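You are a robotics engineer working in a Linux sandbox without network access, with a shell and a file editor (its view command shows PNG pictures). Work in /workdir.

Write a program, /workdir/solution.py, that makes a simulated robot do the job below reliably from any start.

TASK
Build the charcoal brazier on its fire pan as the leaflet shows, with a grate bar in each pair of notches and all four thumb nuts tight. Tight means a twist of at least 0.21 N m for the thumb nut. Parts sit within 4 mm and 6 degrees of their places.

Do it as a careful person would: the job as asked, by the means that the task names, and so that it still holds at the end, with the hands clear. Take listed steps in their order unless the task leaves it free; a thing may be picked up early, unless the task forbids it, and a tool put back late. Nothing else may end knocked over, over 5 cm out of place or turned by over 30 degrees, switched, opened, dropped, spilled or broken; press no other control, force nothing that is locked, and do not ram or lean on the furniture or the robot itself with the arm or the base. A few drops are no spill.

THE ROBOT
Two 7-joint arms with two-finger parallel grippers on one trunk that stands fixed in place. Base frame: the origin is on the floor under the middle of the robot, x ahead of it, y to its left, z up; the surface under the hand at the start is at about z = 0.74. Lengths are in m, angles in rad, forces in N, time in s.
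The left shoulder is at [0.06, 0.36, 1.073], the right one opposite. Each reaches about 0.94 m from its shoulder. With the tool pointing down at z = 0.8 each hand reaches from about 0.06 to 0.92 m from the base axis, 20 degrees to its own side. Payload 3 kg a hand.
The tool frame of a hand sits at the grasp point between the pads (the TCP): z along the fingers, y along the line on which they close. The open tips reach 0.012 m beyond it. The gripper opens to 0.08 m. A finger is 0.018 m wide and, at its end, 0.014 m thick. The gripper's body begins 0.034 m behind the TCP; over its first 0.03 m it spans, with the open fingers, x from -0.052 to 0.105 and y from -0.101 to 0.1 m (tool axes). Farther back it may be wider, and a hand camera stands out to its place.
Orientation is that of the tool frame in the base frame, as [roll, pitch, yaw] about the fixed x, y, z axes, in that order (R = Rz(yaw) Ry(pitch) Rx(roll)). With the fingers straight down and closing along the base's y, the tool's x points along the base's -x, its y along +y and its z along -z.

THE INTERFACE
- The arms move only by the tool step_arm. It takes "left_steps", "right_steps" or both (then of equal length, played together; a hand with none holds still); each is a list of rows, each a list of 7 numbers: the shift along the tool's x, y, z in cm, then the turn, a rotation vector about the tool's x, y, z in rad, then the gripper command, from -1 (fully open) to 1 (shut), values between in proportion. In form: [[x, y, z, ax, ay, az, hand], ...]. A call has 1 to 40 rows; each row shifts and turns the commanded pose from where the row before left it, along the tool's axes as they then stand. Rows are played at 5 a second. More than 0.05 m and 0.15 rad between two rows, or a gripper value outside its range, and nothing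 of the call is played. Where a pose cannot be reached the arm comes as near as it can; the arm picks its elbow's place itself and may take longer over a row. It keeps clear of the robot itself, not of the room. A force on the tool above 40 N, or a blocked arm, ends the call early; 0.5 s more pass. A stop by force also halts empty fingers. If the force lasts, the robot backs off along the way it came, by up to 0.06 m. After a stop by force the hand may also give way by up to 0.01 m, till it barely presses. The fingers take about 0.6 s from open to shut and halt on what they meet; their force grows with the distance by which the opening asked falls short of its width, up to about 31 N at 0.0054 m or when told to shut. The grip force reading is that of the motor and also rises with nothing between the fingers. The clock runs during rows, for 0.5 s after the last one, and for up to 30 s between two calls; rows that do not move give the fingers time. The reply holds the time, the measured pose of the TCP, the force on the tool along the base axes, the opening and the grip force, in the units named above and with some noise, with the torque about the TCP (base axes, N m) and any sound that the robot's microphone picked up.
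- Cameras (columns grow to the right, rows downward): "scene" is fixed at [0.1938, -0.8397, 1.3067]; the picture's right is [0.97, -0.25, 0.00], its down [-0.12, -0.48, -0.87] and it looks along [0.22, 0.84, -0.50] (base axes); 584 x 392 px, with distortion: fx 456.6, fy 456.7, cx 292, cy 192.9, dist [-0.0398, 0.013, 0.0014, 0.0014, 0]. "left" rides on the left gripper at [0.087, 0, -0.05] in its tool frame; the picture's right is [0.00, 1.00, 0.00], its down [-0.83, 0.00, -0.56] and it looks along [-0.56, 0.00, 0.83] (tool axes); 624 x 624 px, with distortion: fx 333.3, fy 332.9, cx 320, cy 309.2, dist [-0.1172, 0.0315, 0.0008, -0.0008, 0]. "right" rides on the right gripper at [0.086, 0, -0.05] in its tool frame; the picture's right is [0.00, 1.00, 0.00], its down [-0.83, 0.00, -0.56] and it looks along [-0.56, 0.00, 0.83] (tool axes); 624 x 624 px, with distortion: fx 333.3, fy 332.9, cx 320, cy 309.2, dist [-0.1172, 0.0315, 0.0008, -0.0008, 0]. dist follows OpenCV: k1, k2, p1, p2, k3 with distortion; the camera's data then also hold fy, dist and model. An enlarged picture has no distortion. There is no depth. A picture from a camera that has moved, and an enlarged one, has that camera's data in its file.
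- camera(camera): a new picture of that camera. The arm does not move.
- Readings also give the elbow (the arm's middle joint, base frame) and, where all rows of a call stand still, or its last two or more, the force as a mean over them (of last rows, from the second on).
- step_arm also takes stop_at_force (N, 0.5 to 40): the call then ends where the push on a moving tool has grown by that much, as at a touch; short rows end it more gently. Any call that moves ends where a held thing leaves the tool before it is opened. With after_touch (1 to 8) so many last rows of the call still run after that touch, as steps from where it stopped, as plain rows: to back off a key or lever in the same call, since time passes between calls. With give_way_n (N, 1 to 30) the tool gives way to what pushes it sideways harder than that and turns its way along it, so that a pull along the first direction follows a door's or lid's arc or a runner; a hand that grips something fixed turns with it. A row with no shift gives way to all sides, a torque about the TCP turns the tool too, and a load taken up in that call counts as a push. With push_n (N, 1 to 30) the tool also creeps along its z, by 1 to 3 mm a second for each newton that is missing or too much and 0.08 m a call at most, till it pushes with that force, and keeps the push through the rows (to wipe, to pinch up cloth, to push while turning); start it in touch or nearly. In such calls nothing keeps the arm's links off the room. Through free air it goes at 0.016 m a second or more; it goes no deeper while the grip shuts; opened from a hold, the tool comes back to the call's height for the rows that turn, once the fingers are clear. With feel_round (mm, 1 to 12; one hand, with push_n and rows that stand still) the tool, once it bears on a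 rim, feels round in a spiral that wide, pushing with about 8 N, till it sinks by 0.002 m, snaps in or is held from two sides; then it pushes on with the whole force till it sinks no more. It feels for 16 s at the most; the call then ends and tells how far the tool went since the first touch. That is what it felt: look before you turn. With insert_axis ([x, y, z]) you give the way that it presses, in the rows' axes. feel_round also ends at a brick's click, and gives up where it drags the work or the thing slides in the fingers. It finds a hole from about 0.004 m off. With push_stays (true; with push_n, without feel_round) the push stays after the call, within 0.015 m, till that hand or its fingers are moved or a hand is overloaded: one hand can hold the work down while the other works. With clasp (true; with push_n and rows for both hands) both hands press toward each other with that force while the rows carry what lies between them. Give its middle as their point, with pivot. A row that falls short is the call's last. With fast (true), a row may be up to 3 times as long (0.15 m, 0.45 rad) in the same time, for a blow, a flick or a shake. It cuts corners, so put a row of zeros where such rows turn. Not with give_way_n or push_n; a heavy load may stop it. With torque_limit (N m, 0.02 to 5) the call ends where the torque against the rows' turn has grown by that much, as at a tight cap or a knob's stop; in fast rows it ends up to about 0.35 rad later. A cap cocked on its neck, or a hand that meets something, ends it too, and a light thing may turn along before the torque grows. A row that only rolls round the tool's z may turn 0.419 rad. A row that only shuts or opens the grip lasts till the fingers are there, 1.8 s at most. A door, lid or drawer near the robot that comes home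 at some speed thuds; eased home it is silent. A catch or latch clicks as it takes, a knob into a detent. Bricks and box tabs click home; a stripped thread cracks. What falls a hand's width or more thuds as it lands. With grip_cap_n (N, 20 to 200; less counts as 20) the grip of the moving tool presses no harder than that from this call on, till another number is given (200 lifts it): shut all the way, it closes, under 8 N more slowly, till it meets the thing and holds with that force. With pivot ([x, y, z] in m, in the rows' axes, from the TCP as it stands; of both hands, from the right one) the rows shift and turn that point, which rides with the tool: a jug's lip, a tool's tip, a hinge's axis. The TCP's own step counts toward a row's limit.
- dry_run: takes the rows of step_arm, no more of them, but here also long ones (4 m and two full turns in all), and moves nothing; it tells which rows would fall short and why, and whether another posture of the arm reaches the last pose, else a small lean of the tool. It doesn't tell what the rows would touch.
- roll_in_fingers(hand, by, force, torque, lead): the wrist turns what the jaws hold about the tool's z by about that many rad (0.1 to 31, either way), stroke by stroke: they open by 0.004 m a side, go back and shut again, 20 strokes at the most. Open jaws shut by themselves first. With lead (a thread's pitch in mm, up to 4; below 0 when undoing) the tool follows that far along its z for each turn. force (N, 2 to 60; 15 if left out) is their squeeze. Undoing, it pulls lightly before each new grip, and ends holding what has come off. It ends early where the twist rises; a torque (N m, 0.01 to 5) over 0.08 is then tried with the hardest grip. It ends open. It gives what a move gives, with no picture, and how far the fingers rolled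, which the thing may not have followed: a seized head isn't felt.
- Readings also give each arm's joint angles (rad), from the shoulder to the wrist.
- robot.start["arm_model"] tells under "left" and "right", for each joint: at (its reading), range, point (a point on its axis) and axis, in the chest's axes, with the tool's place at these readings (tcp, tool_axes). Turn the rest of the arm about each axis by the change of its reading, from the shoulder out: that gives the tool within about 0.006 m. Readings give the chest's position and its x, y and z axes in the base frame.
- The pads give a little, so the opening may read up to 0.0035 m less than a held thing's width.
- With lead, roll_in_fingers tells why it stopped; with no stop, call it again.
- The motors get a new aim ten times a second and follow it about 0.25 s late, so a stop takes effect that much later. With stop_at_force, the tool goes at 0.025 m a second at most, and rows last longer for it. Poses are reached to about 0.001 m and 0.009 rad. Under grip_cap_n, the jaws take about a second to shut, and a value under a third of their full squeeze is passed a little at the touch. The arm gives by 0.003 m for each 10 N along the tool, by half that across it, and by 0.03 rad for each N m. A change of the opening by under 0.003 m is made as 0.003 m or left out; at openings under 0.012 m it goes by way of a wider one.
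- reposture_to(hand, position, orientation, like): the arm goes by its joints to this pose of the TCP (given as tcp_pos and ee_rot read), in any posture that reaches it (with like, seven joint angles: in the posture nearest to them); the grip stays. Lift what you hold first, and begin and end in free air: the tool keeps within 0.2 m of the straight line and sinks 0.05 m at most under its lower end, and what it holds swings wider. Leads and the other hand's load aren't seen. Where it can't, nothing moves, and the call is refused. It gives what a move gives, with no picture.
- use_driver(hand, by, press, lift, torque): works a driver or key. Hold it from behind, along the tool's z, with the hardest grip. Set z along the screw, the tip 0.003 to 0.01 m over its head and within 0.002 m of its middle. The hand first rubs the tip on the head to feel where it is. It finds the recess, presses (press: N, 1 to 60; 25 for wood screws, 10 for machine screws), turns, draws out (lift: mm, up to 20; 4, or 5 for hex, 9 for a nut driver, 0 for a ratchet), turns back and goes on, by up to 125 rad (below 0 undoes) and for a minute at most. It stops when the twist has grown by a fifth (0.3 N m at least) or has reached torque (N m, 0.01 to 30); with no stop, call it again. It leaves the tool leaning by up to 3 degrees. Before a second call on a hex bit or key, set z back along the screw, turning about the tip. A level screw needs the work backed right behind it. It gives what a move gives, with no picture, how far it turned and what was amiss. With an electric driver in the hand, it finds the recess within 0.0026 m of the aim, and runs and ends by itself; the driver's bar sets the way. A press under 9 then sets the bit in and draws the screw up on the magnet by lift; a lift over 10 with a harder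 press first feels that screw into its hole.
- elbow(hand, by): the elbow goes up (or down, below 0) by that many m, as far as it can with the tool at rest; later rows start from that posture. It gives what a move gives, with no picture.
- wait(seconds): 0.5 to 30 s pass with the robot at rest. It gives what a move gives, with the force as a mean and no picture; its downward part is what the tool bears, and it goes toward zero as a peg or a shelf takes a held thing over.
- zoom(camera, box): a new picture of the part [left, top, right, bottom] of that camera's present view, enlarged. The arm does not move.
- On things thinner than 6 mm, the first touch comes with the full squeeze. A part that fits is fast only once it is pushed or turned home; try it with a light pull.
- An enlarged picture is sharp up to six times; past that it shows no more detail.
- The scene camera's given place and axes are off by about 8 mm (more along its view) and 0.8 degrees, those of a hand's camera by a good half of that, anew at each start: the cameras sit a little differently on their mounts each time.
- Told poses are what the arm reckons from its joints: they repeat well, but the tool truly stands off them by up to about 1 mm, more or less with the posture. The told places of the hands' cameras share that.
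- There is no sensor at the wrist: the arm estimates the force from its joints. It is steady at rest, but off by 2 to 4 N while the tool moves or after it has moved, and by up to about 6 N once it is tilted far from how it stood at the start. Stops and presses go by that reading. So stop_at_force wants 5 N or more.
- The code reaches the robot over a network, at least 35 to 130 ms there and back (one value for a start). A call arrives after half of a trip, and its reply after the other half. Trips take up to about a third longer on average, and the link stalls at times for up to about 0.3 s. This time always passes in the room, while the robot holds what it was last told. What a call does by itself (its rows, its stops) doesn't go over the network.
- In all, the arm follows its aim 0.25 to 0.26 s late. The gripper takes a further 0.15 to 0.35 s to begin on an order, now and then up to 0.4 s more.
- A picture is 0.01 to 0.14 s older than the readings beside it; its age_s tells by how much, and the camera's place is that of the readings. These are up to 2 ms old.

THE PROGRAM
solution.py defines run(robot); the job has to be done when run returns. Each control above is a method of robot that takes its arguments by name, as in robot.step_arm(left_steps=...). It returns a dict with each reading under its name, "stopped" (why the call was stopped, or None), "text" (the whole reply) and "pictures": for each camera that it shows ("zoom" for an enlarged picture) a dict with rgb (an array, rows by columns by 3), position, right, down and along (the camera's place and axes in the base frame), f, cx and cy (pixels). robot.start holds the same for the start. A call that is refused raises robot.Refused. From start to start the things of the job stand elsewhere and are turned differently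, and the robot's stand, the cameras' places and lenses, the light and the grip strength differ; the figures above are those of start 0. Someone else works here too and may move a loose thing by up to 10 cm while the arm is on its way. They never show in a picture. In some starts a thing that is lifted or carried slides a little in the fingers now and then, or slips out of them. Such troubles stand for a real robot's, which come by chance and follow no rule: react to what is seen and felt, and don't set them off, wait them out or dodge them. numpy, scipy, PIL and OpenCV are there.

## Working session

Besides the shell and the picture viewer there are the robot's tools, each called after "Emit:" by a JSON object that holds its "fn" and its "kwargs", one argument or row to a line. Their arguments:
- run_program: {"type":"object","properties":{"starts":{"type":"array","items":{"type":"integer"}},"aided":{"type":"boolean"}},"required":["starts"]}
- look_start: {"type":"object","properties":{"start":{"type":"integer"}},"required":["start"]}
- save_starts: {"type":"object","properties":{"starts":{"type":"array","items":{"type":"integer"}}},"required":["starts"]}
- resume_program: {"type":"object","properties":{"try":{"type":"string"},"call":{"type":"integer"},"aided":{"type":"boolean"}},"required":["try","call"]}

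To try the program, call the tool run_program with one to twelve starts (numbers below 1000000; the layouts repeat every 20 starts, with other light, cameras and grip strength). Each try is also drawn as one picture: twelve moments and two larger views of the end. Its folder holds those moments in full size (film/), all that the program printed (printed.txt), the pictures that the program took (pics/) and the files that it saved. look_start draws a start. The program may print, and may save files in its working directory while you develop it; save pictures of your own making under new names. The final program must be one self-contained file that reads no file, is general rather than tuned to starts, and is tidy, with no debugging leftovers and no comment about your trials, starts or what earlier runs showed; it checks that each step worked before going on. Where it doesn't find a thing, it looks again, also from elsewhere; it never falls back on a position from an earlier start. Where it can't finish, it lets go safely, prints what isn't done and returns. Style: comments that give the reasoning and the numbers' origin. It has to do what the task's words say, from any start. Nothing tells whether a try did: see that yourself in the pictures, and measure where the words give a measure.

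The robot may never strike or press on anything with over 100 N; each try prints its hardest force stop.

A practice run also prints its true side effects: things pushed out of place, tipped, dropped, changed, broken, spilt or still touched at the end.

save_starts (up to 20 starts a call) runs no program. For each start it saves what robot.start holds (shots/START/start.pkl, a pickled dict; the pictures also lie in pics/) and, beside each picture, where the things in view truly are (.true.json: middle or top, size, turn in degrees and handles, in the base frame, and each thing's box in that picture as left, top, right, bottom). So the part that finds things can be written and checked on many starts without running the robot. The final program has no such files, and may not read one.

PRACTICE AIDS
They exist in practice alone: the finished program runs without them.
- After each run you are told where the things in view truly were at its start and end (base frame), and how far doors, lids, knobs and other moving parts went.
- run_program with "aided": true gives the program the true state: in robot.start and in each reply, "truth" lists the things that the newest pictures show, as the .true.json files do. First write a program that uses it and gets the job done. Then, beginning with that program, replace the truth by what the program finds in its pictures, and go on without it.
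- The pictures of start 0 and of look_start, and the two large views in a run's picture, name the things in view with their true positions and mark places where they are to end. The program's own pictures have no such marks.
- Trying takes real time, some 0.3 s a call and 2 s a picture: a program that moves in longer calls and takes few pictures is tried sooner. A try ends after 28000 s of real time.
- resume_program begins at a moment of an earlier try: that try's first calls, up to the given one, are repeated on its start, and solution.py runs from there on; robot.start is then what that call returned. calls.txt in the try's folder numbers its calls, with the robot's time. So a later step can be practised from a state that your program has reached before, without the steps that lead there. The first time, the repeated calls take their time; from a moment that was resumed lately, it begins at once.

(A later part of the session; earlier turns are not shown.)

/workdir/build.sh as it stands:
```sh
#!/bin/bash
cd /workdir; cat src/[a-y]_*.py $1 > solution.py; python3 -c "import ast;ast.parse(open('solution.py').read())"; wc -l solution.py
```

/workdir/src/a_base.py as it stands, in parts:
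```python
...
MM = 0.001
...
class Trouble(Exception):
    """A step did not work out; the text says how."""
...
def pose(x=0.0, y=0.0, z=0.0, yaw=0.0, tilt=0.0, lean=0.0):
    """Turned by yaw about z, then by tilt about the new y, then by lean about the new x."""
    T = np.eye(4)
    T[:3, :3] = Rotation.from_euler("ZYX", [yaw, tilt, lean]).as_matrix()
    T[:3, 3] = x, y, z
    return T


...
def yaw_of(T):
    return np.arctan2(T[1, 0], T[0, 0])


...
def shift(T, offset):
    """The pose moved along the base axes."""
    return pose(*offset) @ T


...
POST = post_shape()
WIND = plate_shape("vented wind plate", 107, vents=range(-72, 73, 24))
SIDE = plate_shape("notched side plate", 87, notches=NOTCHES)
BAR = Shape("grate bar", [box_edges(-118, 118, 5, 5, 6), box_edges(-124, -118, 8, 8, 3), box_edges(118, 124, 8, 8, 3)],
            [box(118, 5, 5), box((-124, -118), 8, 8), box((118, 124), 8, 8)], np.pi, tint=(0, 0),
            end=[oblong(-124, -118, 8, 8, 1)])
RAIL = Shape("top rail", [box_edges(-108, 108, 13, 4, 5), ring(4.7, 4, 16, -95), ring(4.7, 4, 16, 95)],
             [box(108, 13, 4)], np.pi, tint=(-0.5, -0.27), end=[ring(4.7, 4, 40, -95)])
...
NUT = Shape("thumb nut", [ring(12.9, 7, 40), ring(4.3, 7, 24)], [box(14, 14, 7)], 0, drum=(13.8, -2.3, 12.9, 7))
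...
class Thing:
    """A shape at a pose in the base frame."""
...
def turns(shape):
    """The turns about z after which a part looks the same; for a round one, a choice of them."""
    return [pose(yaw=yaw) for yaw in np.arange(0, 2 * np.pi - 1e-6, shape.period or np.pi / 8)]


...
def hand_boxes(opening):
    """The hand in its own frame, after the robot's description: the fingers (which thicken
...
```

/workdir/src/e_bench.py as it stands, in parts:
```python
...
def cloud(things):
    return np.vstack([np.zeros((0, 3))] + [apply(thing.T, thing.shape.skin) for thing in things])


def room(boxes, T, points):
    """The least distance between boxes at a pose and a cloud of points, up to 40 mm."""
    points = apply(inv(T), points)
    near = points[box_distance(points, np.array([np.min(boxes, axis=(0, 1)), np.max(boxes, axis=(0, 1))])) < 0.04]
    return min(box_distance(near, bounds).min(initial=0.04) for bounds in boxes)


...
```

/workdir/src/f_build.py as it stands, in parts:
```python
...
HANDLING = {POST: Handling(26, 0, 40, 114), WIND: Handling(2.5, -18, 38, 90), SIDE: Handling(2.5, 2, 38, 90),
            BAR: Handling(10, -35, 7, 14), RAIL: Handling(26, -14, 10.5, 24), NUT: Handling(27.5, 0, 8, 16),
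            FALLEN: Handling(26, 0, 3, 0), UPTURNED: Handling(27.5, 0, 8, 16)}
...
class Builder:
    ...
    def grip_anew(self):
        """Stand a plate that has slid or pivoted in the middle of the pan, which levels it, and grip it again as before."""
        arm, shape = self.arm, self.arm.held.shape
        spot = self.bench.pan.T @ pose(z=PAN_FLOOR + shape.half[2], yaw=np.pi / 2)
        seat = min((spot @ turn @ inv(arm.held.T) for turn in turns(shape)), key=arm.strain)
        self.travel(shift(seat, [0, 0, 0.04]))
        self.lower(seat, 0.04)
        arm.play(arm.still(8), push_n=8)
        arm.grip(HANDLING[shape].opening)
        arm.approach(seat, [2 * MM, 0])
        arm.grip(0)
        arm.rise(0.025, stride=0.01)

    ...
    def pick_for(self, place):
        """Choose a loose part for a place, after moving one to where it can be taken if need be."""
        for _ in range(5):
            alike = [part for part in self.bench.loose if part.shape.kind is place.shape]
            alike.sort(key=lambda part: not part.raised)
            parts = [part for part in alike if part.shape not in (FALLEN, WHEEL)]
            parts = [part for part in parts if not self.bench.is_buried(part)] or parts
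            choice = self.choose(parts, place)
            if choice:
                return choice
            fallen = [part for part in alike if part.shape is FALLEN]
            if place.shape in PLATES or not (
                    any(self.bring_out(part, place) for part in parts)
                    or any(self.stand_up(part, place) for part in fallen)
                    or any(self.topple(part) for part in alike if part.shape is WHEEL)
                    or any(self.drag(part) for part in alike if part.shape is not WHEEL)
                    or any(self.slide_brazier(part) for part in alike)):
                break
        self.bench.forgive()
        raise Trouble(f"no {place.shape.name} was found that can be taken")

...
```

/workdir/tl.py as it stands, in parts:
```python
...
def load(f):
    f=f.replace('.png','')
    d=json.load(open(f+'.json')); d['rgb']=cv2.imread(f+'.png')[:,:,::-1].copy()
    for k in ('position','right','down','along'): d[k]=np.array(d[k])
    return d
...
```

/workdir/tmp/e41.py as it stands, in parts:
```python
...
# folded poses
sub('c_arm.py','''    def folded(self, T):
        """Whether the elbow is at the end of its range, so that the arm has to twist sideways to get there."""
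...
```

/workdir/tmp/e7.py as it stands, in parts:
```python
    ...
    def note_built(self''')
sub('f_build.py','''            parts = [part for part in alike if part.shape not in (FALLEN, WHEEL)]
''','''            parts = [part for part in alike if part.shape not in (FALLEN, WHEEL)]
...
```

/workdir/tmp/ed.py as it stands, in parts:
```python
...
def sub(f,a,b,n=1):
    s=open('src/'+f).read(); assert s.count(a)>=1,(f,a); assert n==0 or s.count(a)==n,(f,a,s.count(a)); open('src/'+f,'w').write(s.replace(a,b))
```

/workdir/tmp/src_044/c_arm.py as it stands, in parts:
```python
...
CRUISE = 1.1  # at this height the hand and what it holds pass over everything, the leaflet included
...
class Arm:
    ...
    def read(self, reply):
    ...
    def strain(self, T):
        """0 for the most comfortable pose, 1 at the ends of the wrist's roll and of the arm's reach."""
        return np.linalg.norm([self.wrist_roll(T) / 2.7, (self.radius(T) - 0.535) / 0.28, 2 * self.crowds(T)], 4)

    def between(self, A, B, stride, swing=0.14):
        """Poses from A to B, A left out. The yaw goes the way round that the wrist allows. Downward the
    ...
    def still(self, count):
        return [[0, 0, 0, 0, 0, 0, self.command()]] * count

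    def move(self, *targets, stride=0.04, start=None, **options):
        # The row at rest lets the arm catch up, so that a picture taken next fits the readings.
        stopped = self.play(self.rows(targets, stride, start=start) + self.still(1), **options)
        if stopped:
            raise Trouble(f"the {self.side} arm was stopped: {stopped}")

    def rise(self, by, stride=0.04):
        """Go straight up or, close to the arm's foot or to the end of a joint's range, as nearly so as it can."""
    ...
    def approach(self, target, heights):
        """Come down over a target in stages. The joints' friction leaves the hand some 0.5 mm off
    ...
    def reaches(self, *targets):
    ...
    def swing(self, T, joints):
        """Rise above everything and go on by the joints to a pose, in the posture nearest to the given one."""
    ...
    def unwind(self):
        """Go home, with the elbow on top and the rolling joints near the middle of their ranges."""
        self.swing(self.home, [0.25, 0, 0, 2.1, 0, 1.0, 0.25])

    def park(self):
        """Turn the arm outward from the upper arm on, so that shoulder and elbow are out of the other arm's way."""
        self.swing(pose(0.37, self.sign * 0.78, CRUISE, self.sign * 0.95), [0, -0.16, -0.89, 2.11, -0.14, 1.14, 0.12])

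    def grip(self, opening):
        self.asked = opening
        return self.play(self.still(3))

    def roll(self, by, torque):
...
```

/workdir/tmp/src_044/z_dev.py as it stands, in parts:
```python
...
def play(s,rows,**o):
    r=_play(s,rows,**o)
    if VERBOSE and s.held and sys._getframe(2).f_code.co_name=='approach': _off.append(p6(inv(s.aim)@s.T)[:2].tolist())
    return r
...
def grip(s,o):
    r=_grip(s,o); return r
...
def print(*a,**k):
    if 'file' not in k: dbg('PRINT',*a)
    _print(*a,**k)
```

View /workdir/runs/046_start315/film.png

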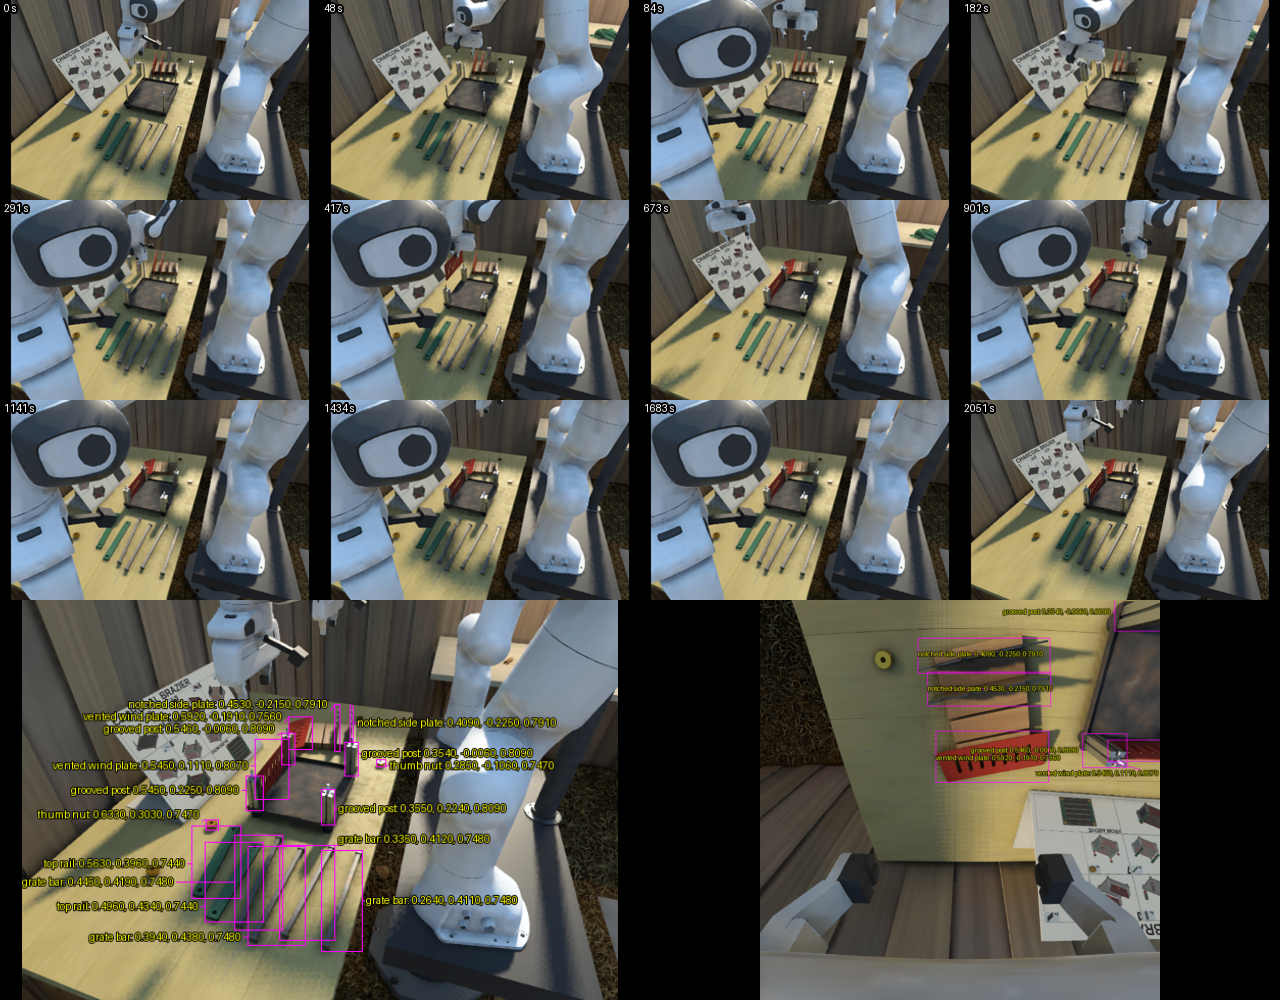

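```bash
cd /workdir && sed -n 1495,1531p runs/046_start314/calls.txt | tr '\n' ';'; echo; sed -n 1425,1461p runs/046_start314/calls.txt | tr '\n' ';'; echo; grep -c . runs/046_start320/calls.txt; grep -i -E "stop|force" runs/046_start320/calls.txt runs/046_start321/calls.txt | head; ls -d runs/046_start320/*  | head; grep -l "turn_over\|upside" runs/0[34]*/printed.txt runs/0[34]*/dbg.txt 2>/dev/null; grep -h -i -B6 -A3 "above 40\|force.* [4-9][0-9]\(\.[0-9]\)\? N" runs/044*/dbg.txt | cut -c1-330 | head -50
```

```text
1495 2585.4 s reposture_to;1496 2585.6 s dry_run;1497 2590.2 s step_arm;1498 2590.3 s camera;1499 2590.4 s zoom;1500 2590.6 s dry_run;1501 2594.2 s step_arm;1502 2594.2 s camera;1503 2594.3 s zoom;1504 2595.6 s dry_run;1505 2595.7 s dry_run;1506 2599.5 s step_arm;1507 2599.6 s camera;1508 2599.7 s zoom;1509 2599.9 s zoom;1510 2600.2 s zoom;1511 2600.6 s dry_run;1512 2606.2 s step_arm;1513 2606.3 s camera;1514 2606.4 s zoom;1515 2611.3 s step_arm;1516 2611.3 s camera;1517 2611.5 s zoom;1518 2613.2 s step_arm;1519 2615.2 s step_arm;1520 2616.7 s step_arm;1521 2618.2 s step_arm;1522 2620.6 s step_arm;1523 2621.8 s dry_run;1524 2622.0 s dry_run;1525 2628.9 s step_arm;1526 2630.7 s step_arm;1527 2634.4 s step_arm;1528 2636.1 s step_arm;1529 2640.6 s reposture_to;1530 2640.8 s dry_run;1531 2643.2 s step_arm;
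1425 2473.8 s camera;1426 2474.0 s dry_run;1427 2476.8 s step_arm;1428 2476.9 s camera;1429 2477.0 s dry_run;1430 2479.4 s step_arm;1431 2479.5 s camera;1432 2486.8 s dry_run;1433 2487.0 s dry_run;1434 2491.6 s step_arm;1435 2491.6 s camera;1436 2491.8 s zoom;1437 2492.0 s zoom;1438 2492.3 s zoom;1439 2492.7 s dry_run;1440 2498.4 s step_arm;1441 2498.5 s camera;1442 2498.6 s zoom;1443 2503.7 s step_arm;1444 2503.8 s camera;1445 2503.9 s zoom;1446 2505.4 s step_arm;1447 2507.2 s step_arm;1448 2508.8 s step_arm;1449 2510.2 s step_arm;1450 2512.6 s step_arm;1451 2513.8 s dry_run;1452 2514.0 s dry_run;1453 2520.8 s step_arm;1454 2522.4 s step_arm;1455 2528.3 s step_arm;1456 2529.8 s step_arm;1457 2531.2 s step_arm;1458 2535.0 s step_arm;1459 2536.6 s step_arm;1460 2541.2 s reposture_to;1461 2541.3 s dry_run;
1474
runs/046_start320/calls.txt
runs/046_start320/film
runs/046_start320/film.png
runs/046_start320/pics
runs/046_start320/printed.txt
runs/046_start320/solution.py
runs/031_start5/printed.txt
runs/040_start200/printed.txt
runs/040_start211/printed.txt
runs/043_start301/printed.txt
runs/031_start5/dbg.txt
runs/035_start117/dbg.txt
runs/040_start200/dbg.txt
runs/040_start211/dbg.txt
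runs/044_start403/dbg.txt
runs/044_start405/dbg.txt
[1142] inspect [ 0.3 -0.6  0.   0.1  0.   0. ] 4s
[1143] checkpoint 13
[1144] pick_for 0s
[1151] measure_pan [500.2  59.3  -0. ] [0.74, 0.72, 0.57, 0.54] #208 1s
[1154]   fit#209 relocate top rail 0.85 [-1.  -0.1  0.  -0.1  0.   0. ]
[1156]   fit#210 relocate top rail 0.83 [ 0.2  0.3  0.  -0.   0.   0. ]
[1159]    step_arm left p [0.5287 0.3779 0.7615] F [5.0, 0.5, 6.0] w 0.0268 |  stops so far: 1, the hardest at 82 N stopped in row 1 (left hand): the force on the tool passed its limit at 82 N (the readings are from after the stop); the commanded pose is now the measured one
[1160] take TROUBLE the top rail slipped out of the fingers
[1160] PRINT the top rail slipped out of the fingers
[1164] unwind left 0s
--
[284] inspect [-0.3 -0.   0.8 -0.6  0.   0. ] 4s
[285] checkpoint 3
[286] pick_for 0s
[293] measure_pan [499.3   9.6   0. ] [0.74, 0.58, 0.67, 0.51] #47 1s
[297]   fit#48 relocate post 0.92 [ 0.5  0.5  0.  -0.2  0.   0. ]
[300]   fit#49 relocate post 0.89 [-0.1 -0.3  0.   0.   0.   0. ]
[303]    step_arm right p [ 0.4605 -0.3771  0.8246] F [1.3, -1.1, -0.9] w 0.0257 |  stops so far: 1, the hardest at 60 N stopped in row 1 (right hand): the force on the tool passed its limit at 60 N (the readings are from after the stop); the commanded pose is now the measured one
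[304] take right post [ 460.8 -377.1  -10.4] w 0.0257 g 30.0 F [ 2.2 -0.9 -2.8] q [ 0.1  0.  -0.1  2.7  0.   0.4  0.1] 1s
[307]   true in hand [  0.6   0.4 -40.1] tilt 1
[308]   fit#50 held 0.79 [  0.  -40.5] -> [ -0.5   1.1 -40.3  -0.3   0.4   0.6]
--
[853] unwind left 0s
[861]   fit#156 inspect grate bar 0.14 [-2.3 -2.2  2.1 -1.   0.   0. ]
[861]   fit#157 inspect grate bar 0.16 [-4.6 -0.9 -4.5 -1.5 -0.4  0. ]
[861] inspect None 5s
[861] shunt False grate bar [616.8   8.4 748.   89.    0.    0. ] 0s
[865]   fit#158 relocate grate bar 0.81 [ 1.9  0.3  0.  -0.   0.   0. ]
[868]    step_arm left p [0.6192 0.1119 0.7649] F [-0.2, 2.0, 2.1] w 0.009 |  stops so far: 1, the hardest at 40 N stopped in row 6 (left hand): the force on the tool passed its limit at 40 N (the readings are from after the stop); the commanded pose is now the measured one
[883] unwind right 0s
[895] update [('top rai', 558, 339), ('top rai', 498, 336), ('grate b', 617, 12), ('thumb n', 642, -466), ('thumb n', 642, 253), ('thumb n', 667, 155), ('thumb n', 338, -375)] 38s
[895] stroke 0.008266666666666663 [618.6 107.5 765.  179.    0.    0. ] [ 606.4  227.3  765.  -177.6    0.     0. ] 40s
```

View /workdir/runs/046_start314/film.png

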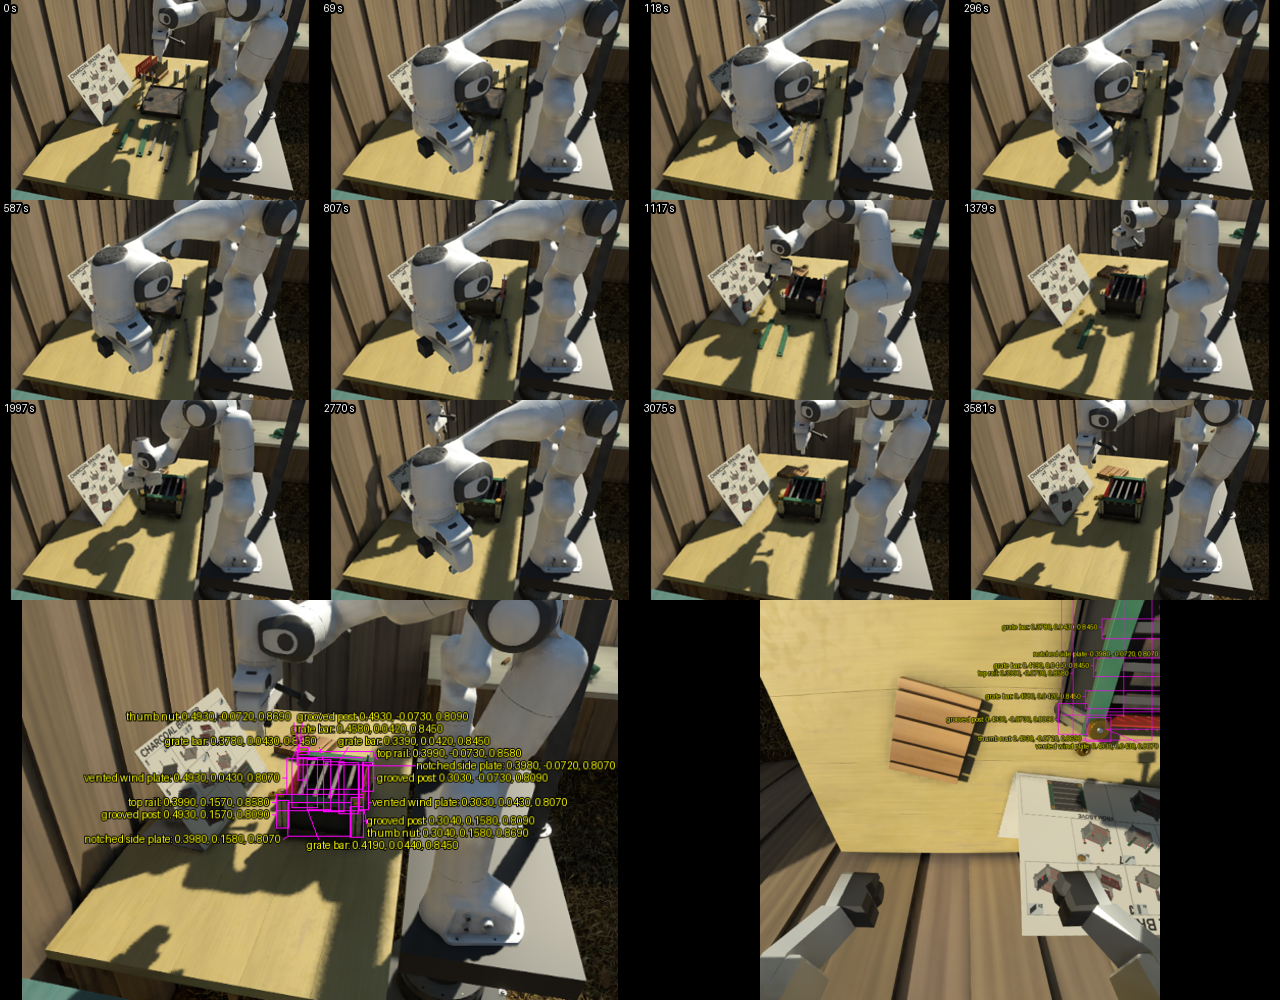

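```bash
cd /workdir && grep -n "truth" src/z_dev.py | head -5; cat > src/z_grip.py <<'E'


def run(robot):
    import re
    b = Builder(robot)
    how = HANDLING[NUT]
    rng = np.random.default_rng(int(abs(robot.start["left_tcp_pos"][0]) * 1e5))
    truth = robot.start["truth"]
    out = []
    for giver, taker in (b.arms, b.arms[::-1]):
        for y in rng.uniform(-0.25, -0.08, 3):
            taker.park(); giver.unwind()
            res = "ok"
            for arm, back in ((giver, 0), (taker, 0.1)):
                grasp = pose(0.5, y, CRUISE, 0, arm.sign * np.pi / 4, -arm.sign * np.pi / 2) @ how.grasp
                try:
                    arm.swing(grasp @ pose(z=back), [0.3, 0, 0.1, 2.4, 1.85, 1.3, (arm.sign - 1) * np.pi / 4])
                except robot.Refused:
                    res = "REFUSED " + arm.side
                    break
            out.append(f"{giver.side[0]}{y:.2f} {res}")
    print(out)
    for arm, other, name, shape in ((b.arms[0], b.arms[1], "top rail", RAIL), (b.arms[1], b.arms[0], "grooved post", POST)):
        other.park(); arm.unwind()
        mid = lambda t: np.array(t["middle"])
        rest = [t for t in truth if "middle" in t]
        cands = [t for t in rest if t["name"] == name and arm.strain(pose(*mid(t))) < 0.8 and mid(t)[0] < 0.58]
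        if not cands:
            continue
        tall = [t for t in rest if mid(t)[2] > 0.77]
        t = max(cands, key=lambda t: min(np.linalg.norm(mid(t) - mid(o)) - 0.1 * ("post" not in o["name"]) for o in tall if o is not t))
        yaw = np.radians(next(v for k, v in t.items() if "turn" in k))
        shapes = {"grooved post": POST, "vented wind plate": WIND, "notched side plate": SIDE}
        obs = cloud([Thing(shapes[o["name"]], pose(*mid(o), np.radians(next(v for k, v in o.items() if "turn" in k))))
                     for o in rest if o is not t and o["name"] in shapes])
        picks = [pose(*mid(t), yaw) @ turn @ HANDLING[shape].grasp for turn in turns(shape)]
        picks = [T for T in picks if room(hand_boxes(0.038), T, obs) > 8 * MM and arm.strain(T) < 1]
        if not picks:
            continue
        T = min(picks, key=arm.strain)
        arm.asked = 0.038
        try:
            arm.move(pose(T[0, 3], T[1, 3], CRUISE, yaw_of(T)), shift(T, [0, 0, 0.13]))
            arm.approach(T, [0.03, 0])
        except Trouble as e:
            print(e); arm.rise(0.1); continue
        stats = {}
        for k in range(64):
            method = ("plain", "cap")[k // 2 % 2]
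            arm.asked = 0.038
            arm.play(arm.still(1) + arm.rows([T @ pose(0, (-1) ** k * rng.uniform(0, 1.5) * MM, 0, rng.normal() * 0.01)], 0.01) + arm.still(1))
            arm.asked = 0
            rows = [[0.001, 0, 0, 0, 0, 0, 1]] * 6
            opt = {"grip_cap_n": 20} if method == "cap" else {}
            r = arm.read(robot.step_arm(**{arm.side + "_steps": rows}, stop_at_force=8, **opt))
            s = stats.setdefault(method, {"stops": [], "g": set()})
            if r["stopped"]:
                s["stops"].append(r["stopped"][:70] if not s["stops"] else re.findall(r"[\d.]+ N", r["stopped"]))
            g = round(r[arm.side + "_grasp_force"])
            if method == "cap":
                r = arm.read(robot.step_arm(**{arm.side + "_steps": arm.still(2)}, grip_cap_n=200))
                g = (g, round(r[arm.side + "_grasp_force"]))
            s["g"].add(g)
        print(name, {m: (len(s["stops"]), s["stops"][:5], sorted(s["g"])[::max(1, len(s["g"]) - 1)]) for m, s in stats.items()})
        arm.grip(0.038); arm.rise(0.1)
E
./build.sh "src/z_grip.py"; python3 -c "
import json,glob
f=glob.glob('/workdir/shots/0/pics/*scene.true.json')[0]; d=json.load(open(f)); print(str(d)[:500])"
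```

```text
45:            if r.get('truth') and k=='camera':
46:                _B[0].truth=r['truth']; a=_B[0].arm
47:                for t in r['truth']:
51:                    c=[t for t in r['truth'] if t['name'].split()[-1]==a.held.shape.name.split()[-1] and np.linalg.norm(t['centre']-a.T[:3,3])<0.08]
2027 solution.py
{'time_s': 0.0, 'things': [{'name': 'grooved post', 'centre': [0.567, 0.14, 0.785], 'size': [0.026, 0.026, 0.09], 'yaw': 36.0, 'tilt': 0, 'foot_top_z': [0.74, 0.83], 'box': [328, 149, 344, 186]}, {'name': 'grate bar', 'centre': [0.229, 0.398, 0.748], 'size': [0.248, 0.016, 0.016], 'yaw': -96.0, 'tilt': 0, 'foot_top_z': [0.74, 0.756], 'box': [191, 136, 200, 177]}, {'name': 'grooved post', 'centre': [0.301, -0.309, 0.785], 'size': [0.026, 0.026, 0.09], 'yaw': -7.0, 'tilt': 0, 'foot_top_z': [0.74, 
```

```bash
cd /workdir && sed -i 's/"middle"/"centre"/g; s/if "turn" in k/if k == "yaw"/g' src/z_grip.py && ./build.sh "src/z_grip.py"
```

```text
2027 solution.py
```

Emit:
{"fn": "run_program", "kwargs": {
  "starts": [314,320,302,319],
  "aided": true
}}

```text
start 314: the program ran to its end; ended at 709 s after 361 calls; force stops 2, the hardest at 42 N; side effects: none; picture: runs/047_start314/film.png
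truly, at the start (base frame, m): grooved post middle [0.227, -0.201, 0.785], turned 144.0 degrees; grate bar middle [0.238, 0.266, 0.748], turned -78.0 degrees; grooved post middle [0.37, -0.237, 0.785], turned -11.0 degrees; grate bar middle [0.298, 0.374, 0.748], turned 88.0 degrees; grooved post middle [0.562, -0.136, 0.785], turned 11.0 degrees; grate bar middle [0.338, 0.308, 0.748], turned -88.0 degrees; grooved post middle [0.308, -0.337, 0.785], turned -158.0 degrees; grate bar middle [0.384, 0.286, 0.748], turned 87.0 degrees; vented wind plate middle [0.562, -0.319, 0.791], turned -106.0 degrees; notched side plate middle [0.476, -0.294, 0.791], turned -106.0 degrees; top rail middle [0.439, 0.328, 0.744], turned -87.0 degrees; vented wind plate middle [0.606, -0.331, 0.791], turned -106.0 degrees; notched side plate middle [0.519, -0.306, 0.791], turned -106.0 degrees; top rail middle [0.535, 0.303, 0.744], turned -89.0 degrees; thumb nut middle [0.552, 0.078, 0.747], turned -84.0 degrees; thumb nut middle [0.475, -0.165, 0.747], turned -71.0 degrees
truly, at the end (base frame, m): grooved post middle [0.227, -0.201, 0.785], turned 144.0 degrees; grate bar middle [0.238, 0.266, 0.748], turned -78.0 degrees; grooved post middle [0.37, -0.237, 0.785], turned -11.0 degrees; grate bar middle [0.298, 0.374, 0.748], turned 88.0 degrees; grooved post middle [0.563, -0.137, 0.785], turned 11.0 degrees; grate bar middle [0.338, 0.308, 0.748], turned -88.0 degrees; grooved post middle [0.308, -0.337, 0.785], turned -158.0 degrees; grate bar middle [0.384, 0.286, 0.748], turned 87.0 degrees; vented wind plate middle [0.562, -0.319, 0.791], turned -106.0 degrees; notched side plate middle [0.476, -0.294, 0.791], turned -106.0 degrees; top rail middle [0.438, 0.325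, 0.744], turned -87.0 degrees; vented wind plate middle [0.606, -0.331, 0.791], turned -106.0 degrees; notched side plate middle [0.519, -0.306, 0.791], turned -106.0 degrees; top rail middle [0.535, 0.303, 0.744], turned -89.0 degrees; thumb nut middle [0.552, 0.078, 0.747], turned -84.0 degrees; thumb nut middle [0.475, -0.165, 0.747], turned -71.0 degrees
['l-0.14 ok', 'l-0.18 ok', 'l-0.16 ok', 'r-0.15 ok', 'r-0.20 ok', 'r-0.09 ok']
top rail {'plain': (2, ['stopped in row 1 (left hand): the force on the tool passed its limit a', ['42 N']], [36, 38]), 'cap': (0, [], [(18, 36), (19, 37)])}
grooved post {'plain': (0, [], [36, 38]), 'cap': (0, [], [(18, 36), (19, 38)])}

start 320: the program crashed; ended at 42 s after 15 calls; force stops 0; side effects: none; picture: runs/047_start320/film.png
truly, at the start (base frame, m): grooved post middle [0.567, 0.14, 0.785], turned 36.0 degrees; grate bar middle [0.229, 0.398, 0.748], turned -96.0 degrees; grooved post middle [0.301, -0.309, 0.785], turned -7.0 degrees; grate bar middle [0.291, 0.395, 0.748], turned -95.0 degrees; grate bar middle [0.352, 0.353, 0.748], turned -90.0 degrees; grooved post middle [0.335, -0.214, 0.785], turned -68.0 degrees; grate bar middle [0.394, 0.363, 0.748], turned -89.0 degrees; vented wind plate middle [0.498, -0.237, 0.791], turned -81.0 degrees; notched side plate middle [0.409, -0.25, 0.791], turned -81.0 degrees; top rail middle [0.443, 0.331, 0.744], turned -94.0 degrees; vented wind plate middle [0.543, -0.23, 0.791], turned -81.0 degrees; notched side plate middle [0.454, -0.243, 0.791], turned -81.0 degrees; top rail middle [0.513, 0.37, 0.744], turned -79.0 degrees; thumb nut middle [0.572, 0.034, 0.747], turned 57.0 degrees; thumb nut middle [0.335, -0.141, 0.747], turned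 145.0 degrees; thumb nut middle [0.57, 0.221, 0.747], turned -173.0 degrees
truly, at the end (base frame, m): grooved post middle [0.567, 0.14, 0.785], turned 36.0 degrees; grate bar middle [0.229, 0.398, 0.748], turned -96.0 degrees; grooved post middle [0.301, -0.309, 0.785], turned -7.0 degrees; grate bar middle [0.291, 0.395, 0.748], turned -95.0 degrees; grooved post middle [0.252, -0.365, 0.785], turned 140.0 degrees; grate bar middle [0.352, 0.353, 0.748], turned -90.0 degrees; grooved post middle [0.335, -0.214, 0.785], turned -68.0 degrees; grate bar middle [0.394, 0.363, 0.748], turned -89.0 degrees; vented wind plate middle [0.498, -0.237, 0.791], turned -81.0 degrees; top rail middle [0.443, 0.331, 0.744], turned -94.0 degrees; vented wind plate middle [0.543, -0.23, 0.791], turned -81.0 degrees; top rail middle [0.513, 0.37, 0.744], turned -79.0 degrees; thumb nut middle [0.572, 0.034, 0.747], turned 57.0 degrees; thumb nut middle [0.335, -0.141, 0.747], turned 145.0 degrees; thumb nut middle [0.57, 0.221, 0.747], turned -173.0 degrees; thumb nut middle [0.248, -0.028, 0.747], turned 146.0 degrees
Traceback (most recent call last):
  File "solution.py", line 1974, in run
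    taker.park(); giver.unwind()
                  ~~~~~~~~~~~~^^
  File "solution.py", line 703, in unwind
    self.swing(self.home, [0.25, 0, 0, 2.1, 0, 1.0, 0.25])
    ~~~~~~~~~~^^^^^^^^^^^^^^^^^^^^^^^^^^^^^^^^^^^^^^^^^^^^
  File "solution.py", line 697, in swing
    reply = self.read(self.robot.reposture_to(hand=self.side, position=T[:3, 3].tolist(), orientation=turned, like=joints))
                      ~~~~~~~~~~~~~~~~~~~~~~~^^^^^^^^^^^^^^^^^^^^^^^^^^^^^^^^^^^^^^^^^^^^^^^^^^^^^^^^^^^^^^^^^^^^^^^^^^^^^
Refused: it found no way there; nothing moved

start 302: the program ran to its end; ended at 417 s after 200 calls; force stops 1, the hardest at 40 N; side effects: none; picture: runs/047_start302/film.png
truly, at the start (base frame, m): grooved post middle [0.337, -0.088, 0.785], turned -106.0 degrees; grate bar middle [0.351, 0.335, 0.748], turned -92.0 degrees; grooved post middle [0.413, -0.272, 0.785], turned 150.0 degrees; grate bar middle [0.388, 0.31, 0.748], turned -90.0 degrees; grooved post middle [0.41, -0.398, 0.785], turned -93.0 degrees; grate bar middle [0.435, 0.292, 0.748], turned -95.0 degrees; grooved post middle [0.412, -0.331, 0.785], turned -23.0 degrees; grate bar middle [0.497, 0.341, 0.748], turned -94.0 degrees; vented wind plate middle [0.587, -0.276, 0.791], turned -80.0 degrees; notched side plate middle [0.499, -0.292, 0.791], turned -80.0 degrees; top rail middle [0.547, 0.311, 0.744], turned -91.0 degrees; vented wind plate middle [0.632, -0.268, 0.791], turned -80.0 degrees; notched side plate middle [0.543, -0.284, 0.791], turned -80.0 degrees; top rail middle [0.617, 0.414, 0.744], turned -86.0 degrees; thumb nut middle [0.787, 0.329, 0.747], turned -12.0 degrees; thumb nut middle [0.531, -0.16, 0.747], turned 148.0 degrees
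truly, at the end (base frame, m): grooved post middle [0.337, -0.088, 0.785], turned -106.0 degrees; grate bar middle [0.351, 0.335, 0.748], turned -92.0 degrees; grooved post middle [0.413, -0.272, 0.785], turned 150.0 degrees; grate bar middle [0.388, 0.31, 0.748], turned -90.0 degrees; grate bar middle [0.435, 0.292, 0.748], turned -95.0 degrees; grooved post middle [0.412, -0.331, 0.785], turned -23.0 degrees; grate bar middle [0.497, 0.341, 0.748], turned -94.0 degrees; vented wind plate middle [0.587, -0.276, 0.791], turned -80.0 degrees; notched side plate middle [0.499, -0.292, 0.791], turned -80.0 degrees; top rail middle [0.547, 0.31, 0.744], turned -91.0 degrees; vented wind plate middle [0.632, -0.268, 0.791], turned -80.0 degrees; notched side plate middle [0.543, -0.284, 0.791], turned -80.0 degrees; top rail middle [0.617, 0.414, 0.744], turned -86.0 degrees; thumb nut middle [0.787, 0.329, 0.747], turned -12.0 degrees; thumb nut middle [0.531, -0.16, 0.747], turned 148.0 degrees; thumb nut middle [0.667, 0.03, 0.747], turned -112.0 degrees
['l-0.13 ok', 'l-0.14 ok', 'l-0.17 ok', 'r-0.15 ok', 'r-0.21 ok', 'r-0.12 ok']
top rail {'plain': (1, ['stopped in row 2 (left hand): the force on the tool changed by as much'], [32]), 'cap': (0, [], [(18, 31), (19, 32)])}
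the right hand met something on its way down

start 319: the program ran to its end; ended at 697 s after 360 calls; force stops 1, the hardest at 40 N; side effects: none; picture: runs/047_start319/film.png
truly, at the start (base frame, m): grooved post middle [0.598, 0.063, 0.785], turned 37.0 degrees; grate bar middle [0.277, 0.267, 0.748], turned -88.0 degrees; grooved post middle [0.413, -0.451, 0.785], turned -49.0 degrees; grate bar middle [0.322, 0.298, 0.748], turned 92.0 degrees; grooved post middle [0.627, -0.219, 0.785], turned 150.0 degrees; grate bar middle [0.37, 0.322, 0.748], turned -93.0 degrees; grooved post middle [0.621, -0.404, 0.785], turned 11.0 degrees; grate bar middle [0.426, 0.33, 0.748], turned -87.0 degrees; vented wind plate middle [0.49, -0.275, 0.791], turned -69.0 degrees; notched side plate middle [0.406, -0.308, 0.791], turned -69.0 degrees; top rail middle [0.498, 0.327, 0.744], turned -91.0 degrees; vented wind plate middle [0.531, -0.259, 0.791], turned -69.0 degrees; notched side plate middle [0.448, -0.292, 0.791], turned -69.0 degrees; top rail middle [0.563, 0.323, 0.744], turned -86.0 degrees; thumb nut middle [0.605, -0.088, 0.747], turned -164.0 degrees; thumb nut middle [0.296, -0.157, 0.747], turned 33.0 degrees
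truly, at the end (base frame, m): grooved post middle [0.598, 0.063, 0.785], turned 37.0 degrees; grate bar middle [0.277, 0.267, 0.748], turned -88.0 degrees; grooved post middle [0.412, -0.453, 0.785], turned -49.0 degrees; grate bar middle [0.322, 0.298, 0.748], turned 92.0 degrees; grooved post middle [0.627, -0.219, 0.785], turned 150.0 degrees; grate bar middle [0.37, 0.322, 0.748], turned -93.0 degrees; grooved post middle [0.621, -0.404, 0.785], turned 11.0 degrees; grate bar middle [0.426, 0.33, 0.748], turned -87.0 degrees; vented wind plate middle [0.49, -0.275, 0.791], turned -69.0 degrees; notched side plate middle [0.406, -0.308, 0.791], turned -69.0 degrees; top rail middle [0.496, 0.326, 0.744], turned -91.0 degrees; vented wind plate middle [0.531, -0.259, 0.791], turned -69.0 degrees; notched side plate middle [0.448, -0.292, 0.791], turned -69.0 degrees; top rail middle [0.563, 0.323, 0.744], turned -86.0 degrees; thumb nut middle [0.605, -0.088, 0.747], turned -164.0 degrees; thumb nut middle [0.296, -0.157, 0.747], turned 33.0 degrees
['l-0.24 ok', 'l-0.22 ok', 'l-0.11 ok', 'r-0.11 ok', 'r-0.19 ok', 'r-0.11 ok']
top rail {'plain': (1, ['stopped in row 1 (left hand): the force on the tool passed its limit a'], [30, 31]), 'cap': (0, [], [(17, 29), (18, 30)])}
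grooved post {'plain': (0, [], [29, 31]), 'cap': (0, [], [(18, 29), (19, 30)])}
```

```bash
cd /workdir && cp -r src tmp/src_046 && python3 - <<'E'
import sys; sys.path.insert(0,'tmp')
from ed import sub
sub('c_arm.py','''        reply = self.read(self.robot.reposture_to(hand=self.side, position=T[:3, 3].tolist(), orientation=turned, like=joints))
        if reply["stopped"]:
            raise Trouble(f"the {self.side} arm was stopped as it swung round")
''','''        for _ in range(5):
            try:
                reply = self.robot.reposture_to(hand=self.side, position=T[:3, 3].tolist(), orientation=turned, like=joints)
                break
            except self.robot.Refused:  # a third of the straight way on, the joints may find a way after all
                way = self.between(self.T, T, 0.04)
                self.move(way[len(way) // 3], exact=False)
        else:
            raise Trouble(f"the {self.side} arm finds no way to swing round")
        if self.read(reply)["stopped"]:
            raise Trouble(f"the {self.side} arm was stopped as it swung round")
''')
sub('c_arm.py','''        self.asked = opening
        return self.play(self.still(3))
''','''        """Fingers that shut at full force now and then jolt the arm as they meet a part,
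        so they close with the least force there is, and only then with all of it."""
        self.asked = opening
        if opening == 0:
            self.play(self.still(5), grip_cap_n=20)
        self.play(self.still(3), grip_cap_n=200)
''')
sub('f_build.py','''        for arm, back in ((giver, 0), (taker, 0.1)):
''','''        giver.unwind()
        for arm, back in ((giver, 0), (taker, 0.1)):
''')
s=open('src/z_grip.py').read()
s=s.replace('''    out = []
''','''    out = []
    orig = robot.reposture_to
    def rp(**k):
        try:
            return orig(**k)
        except robot.Refused:
            out.append("refused " + k["hand"][0] + str(np.round(k["position"][1], 2)))
            raise
    class R:
        def __getattr__(s, n): return rp if n == "reposture_to" else getattr(robot, n)
    for a in b.arms: a.robot = R()
''')
s=s.replace('''    print(out)
''','''    for giver, taker in (b.arms[::-1], b.arms):
        for k in range(5):
            taker.park(); giver.unwind()
            T = pose(rng.uniform(0.4, 0.6), giver.sign * rng.uniform(0, 0.35), CRUISE, rng.uniform(-3, 3))
            if giver.strain(T) < 1 and giver.reaches(T):
                giver.move(T)
            y = rng.uniform(-0.25, -0.08)
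            try:
                for arm, back in ((giver, 0), (taker, 0.1)):
                    grasp = pose(0.5, y, CRUISE, 0, arm.sign * np.pi / 4, -arm.sign * np.pi / 2) @ how.grasp
                    arm.swing(grasp @ pose(z=back), [0.3, 0, 0.1, 2.4, 1.85, 1.3, (arm.sign - 1) * np.pi / 4])
                giver.move(giver.T @ pose(z=0.1), stride=0.02)
                taker.move(grasp, stride=0.02)
                giver.park(); taker.unwind()
                out.append("ok")
            except Trouble as e:
                out.append(str(e))
    print(out)
''')
s=s.replace('"top rail", RAIL), (b.arms[1], b.arms[0], "grooved post", POST))','"grate bar", BAR), (b.arms[1], b.arms[0], "notched side plate", SIDE))')
s=s.replace('0.038','HANDLING[shape].opening')
a=s.index('        stats = {}'); z=s.index('        arm.grip(HANDLING[shape].opening); arm.rise(0.1)')
s=s[:a]+'''        res = []
        for k in range(10):
            arm.grip(HANDLING[shape].opening)
            arm.grip(0)
            res.append((round(arm.opening * 1e3, 1), round(robot.wait(seconds=0.5)[arm.side + "_grasp_force"])))
        print(name, sorted(set(res)))
'''+s[z:]
open('src/z_grip.py','w').write(s)
E
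grep -n "= arm.grip\|if arm.grip\|return arm.grip" src/[a-y]*.py; ./build.sh "src/z_grip.py"
```

```text
2055 solution.py
```

Emit:
{"fn": "run_program", "kwargs": {
  "starts": [320,314],
  "aided": true
}}

```text
start 320: the program ran to its end; ended at 502 s after 218 calls; force stops 0; side effects: none; picture: runs/048_start320/film.png
truly, at the start (base frame, m): grooved post middle [0.567, 0.14, 0.785], turned 36.0 degrees; grate bar middle [0.229, 0.398, 0.748], turned -96.0 degrees; grooved post middle [0.301, -0.309, 0.785], turned -7.0 degrees; grate bar middle [0.291, 0.395, 0.748], turned -95.0 degrees; grate bar middle [0.352, 0.353, 0.748], turned -90.0 degrees; grooved post middle [0.335, -0.214, 0.785], turned -68.0 degrees; grate bar middle [0.394, 0.363, 0.748], turned -89.0 degrees; vented wind plate middle [0.498, -0.237, 0.791], turned -81.0 degrees; notched side plate middle [0.409, -0.25, 0.791], turned -81.0 degrees; top rail middle [0.443, 0.331, 0.744], turned -94.0 degrees; vented wind plate middle [0.543, -0.23, 0.791], turned -81.0 degrees; notched side plate middle [0.454, -0.243, 0.791], turned -81.0 degrees; top rail middle [0.513, 0.37, 0.744], turned -79.0 degrees; thumb nut middle [0.572, 0.034, 0.747], turned 57.0 degrees; thumb nut middle [0.335, -0.141, 0.747], turned 145.0 degrees; thumb nut middle [0.57, 0.221, 0.747], turned -173.0 degrees
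truly, at the end (base frame, m): grooved post middle [0.567, 0.14, 0.785], turned 36.0 degrees; grate bar middle [0.229, 0.398, 0.748], turned -96.0 degrees; grooved post middle [0.301, -0.309, 0.785], turned -7.0 degrees; grate bar middle [0.291, 0.395, 0.748], turned -95.0 degrees; grooved post middle [0.252, -0.365, 0.785], turned 140.0 degrees; grate bar middle [0.352, 0.353, 0.748], turned -90.0 degrees; grooved post middle [0.335, -0.214, 0.785], turned -68.0 degrees; grate bar middle [0.394, 0.363, 0.748], turned -89.0 degrees; vented wind plate middle [0.498, -0.237, 0.791], turned -81.0 degrees; notched side plate middle [0.413, -0.249, 0.791], turned -81.0 degrees; top rail middle [0.443, 0.331, 0.744], turned -94.0 degrees; vented wind plate middle [0.543, -0.23, 0.791], turned -81.0 degrees; notched side plate middle [0.454, -0.243, 0.791], turned -81.0 degrees; top rail middle [0.513, 0.37, 0.744], turned -79.0 degrees; thumb nut middle [0.572, 0.034, 0.747], turned 57.0 degrees; thumb nut middle [0.335, -0.141, 0.747], turned 145.0 degrees
['l-0.11 ok', 'l-0.23 ok', 'l-0.17 ok', 'r-0.16 ok', 'r-0.15 ok', 'r-0.08 ok', 'ok', 'ok', 'ok', 'ok', 'ok', 'ok', 'ok', 'ok', 'ok', 'ok']
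grate bar [(9.6, 42), (9.6, 43)]
notched side plate [(2.2, 43), (2.2, 44)]

start 314: the program ran to its end; ended at 518 s after 223 calls; force stops 0; side effects: none; picture: runs/048_start314/film.png
truly, at the start (base frame, m): grooved post middle [0.227, -0.201, 0.785], turned 144.0 degrees; grate bar middle [0.238, 0.266, 0.748], turned -78.0 degrees; grooved post middle [0.37, -0.237, 0.785], turned -11.0 degrees; grate bar middle [0.298, 0.374, 0.748], turned 88.0 degrees; grooved post middle [0.562, -0.136, 0.785], turned 11.0 degrees; grate bar middle [0.338, 0.308, 0.748], turned -88.0 degrees; grooved post middle [0.308, -0.337, 0.785], turned -158.0 degrees; grate bar middle [0.384, 0.286, 0.748], turned 87.0 degrees; vented wind plate middle [0.562, -0.319, 0.791], turned -106.0 degrees; notched side plate middle [0.476, -0.294, 0.791], turned -106.0 degrees; top rail middle [0.439, 0.328, 0.744], turned -87.0 degrees; vented wind plate middle [0.606, -0.331, 0.791], turned -106.0 degrees; notched side plate middle [0.519, -0.306, 0.791], turned -106.0 degrees; top rail middle [0.535, 0.303, 0.744], turned -89.0 degrees; thumb nut middle [0.552, 0.078, 0.747], turned -84.0 degrees; thumb nut middle [0.475, -0.165, 0.747], turned -71.0 degrees
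truly, at the end (base frame, m): grooved post middle [0.227, -0.201, 0.785], turned 144.0 degrees; grate bar middle [0.238, 0.266, 0.748], turned -78.0 degrees; grooved post middle [0.37, -0.237, 0.785], turned -11.0 degrees; grate bar middle [0.298, 0.374, 0.748], turned 88.0 degrees; grooved post middle [0.562, -0.136, 0.785], turned 11.0 degrees; grate bar middle [0.338, 0.308, 0.748], turned -88.0 degrees; grooved post middle [0.308, -0.337, 0.785], turned -158.0 degrees; grate bar middle [0.384, 0.286, 0.748], turned 87.0 degrees; vented wind plate middle [0.562, -0.319, 0.791], turned -106.0 degrees; notched side plate middle [0.475, -0.294, 0.791], turned -106.0 degrees; top rail middle [0.439, 0.328, 0.744], turned -87.0 degrees; vented wind plate middle [0.606, -0.331, 0.791], turned -106.0 degrees; notched side plate middle [0.519, -0.306, 0.791], turned -106.0 degrees; top rail middle [0.535, 0.303, 0.744], turned -89.0 degrees; thumb nut middle [0.552, 0.078, 0.747], turned -84.0 degrees; thumb nut middle [0.475, -0.165, 0.747], turned -71.0 degrees
['l-0.14 ok', 'l-0.18 ok', 'l-0.16 ok', 'refused r-0.25', 'r-0.15 ok', 'r-0.20 ok', 'r-0.09 ok', 'ok', 'ok', 'ok', 'ok', 'ok', 'ok', 'refused r-0.35', 'ok', 'ok', 'ok', 'ok']
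grate bar [(9.6, 36), (9.6, 37), (9.6, 38)]
notched side plate [(2.4, 36), (2.4, 37), (2.4, 38)]
```

```bash
cd /workdir && ./build.sh "" && cp solution.py tmp/final_049.py && awk 'length>130{print FILENAME": "FNR}' solution.py; diff tmp/final_046.py solution.py
```

```text
1975 solution.py
697,698c697,706
<         reply = self.read(self.robot.reposture_to(hand=self.side, position=T[:3, 3].tolist(), orientation=turned, like=joints))
<         if reply["stopped"]:
---
>         for _ in range(5):
>             try:
>                 reply = self.robot.reposture_to(hand=self.side, position=T[:3, 3].tolist(), orientation=turned, like=joints)
>                 break
>             except self.robot.Refused:  # a third of the straight way on, the joints may find a way after all
>                 way = self.between(self.T, T, 0.04)
>                 self.move(way[len(way) // 3], exact=False)
>         else:
>             raise Trouble(f"the {self.side} arm finds no way to swing round")
>         if self.read(reply)["stopped"]:
709a718,719
>         """Fingers that shut at full force now and then jolt the arm as they meet a part,
>         so they close with the least force there is, and only then with all of it."""
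711c721,723
<         return self.play(self.still(3))
---
>         if opening == 0:
>             self.play(self.still(5), grip_cap_n=20)
>         self.play(self.still(3), grip_cap_n=200)
1603a1616
>         giver.unwind()
```

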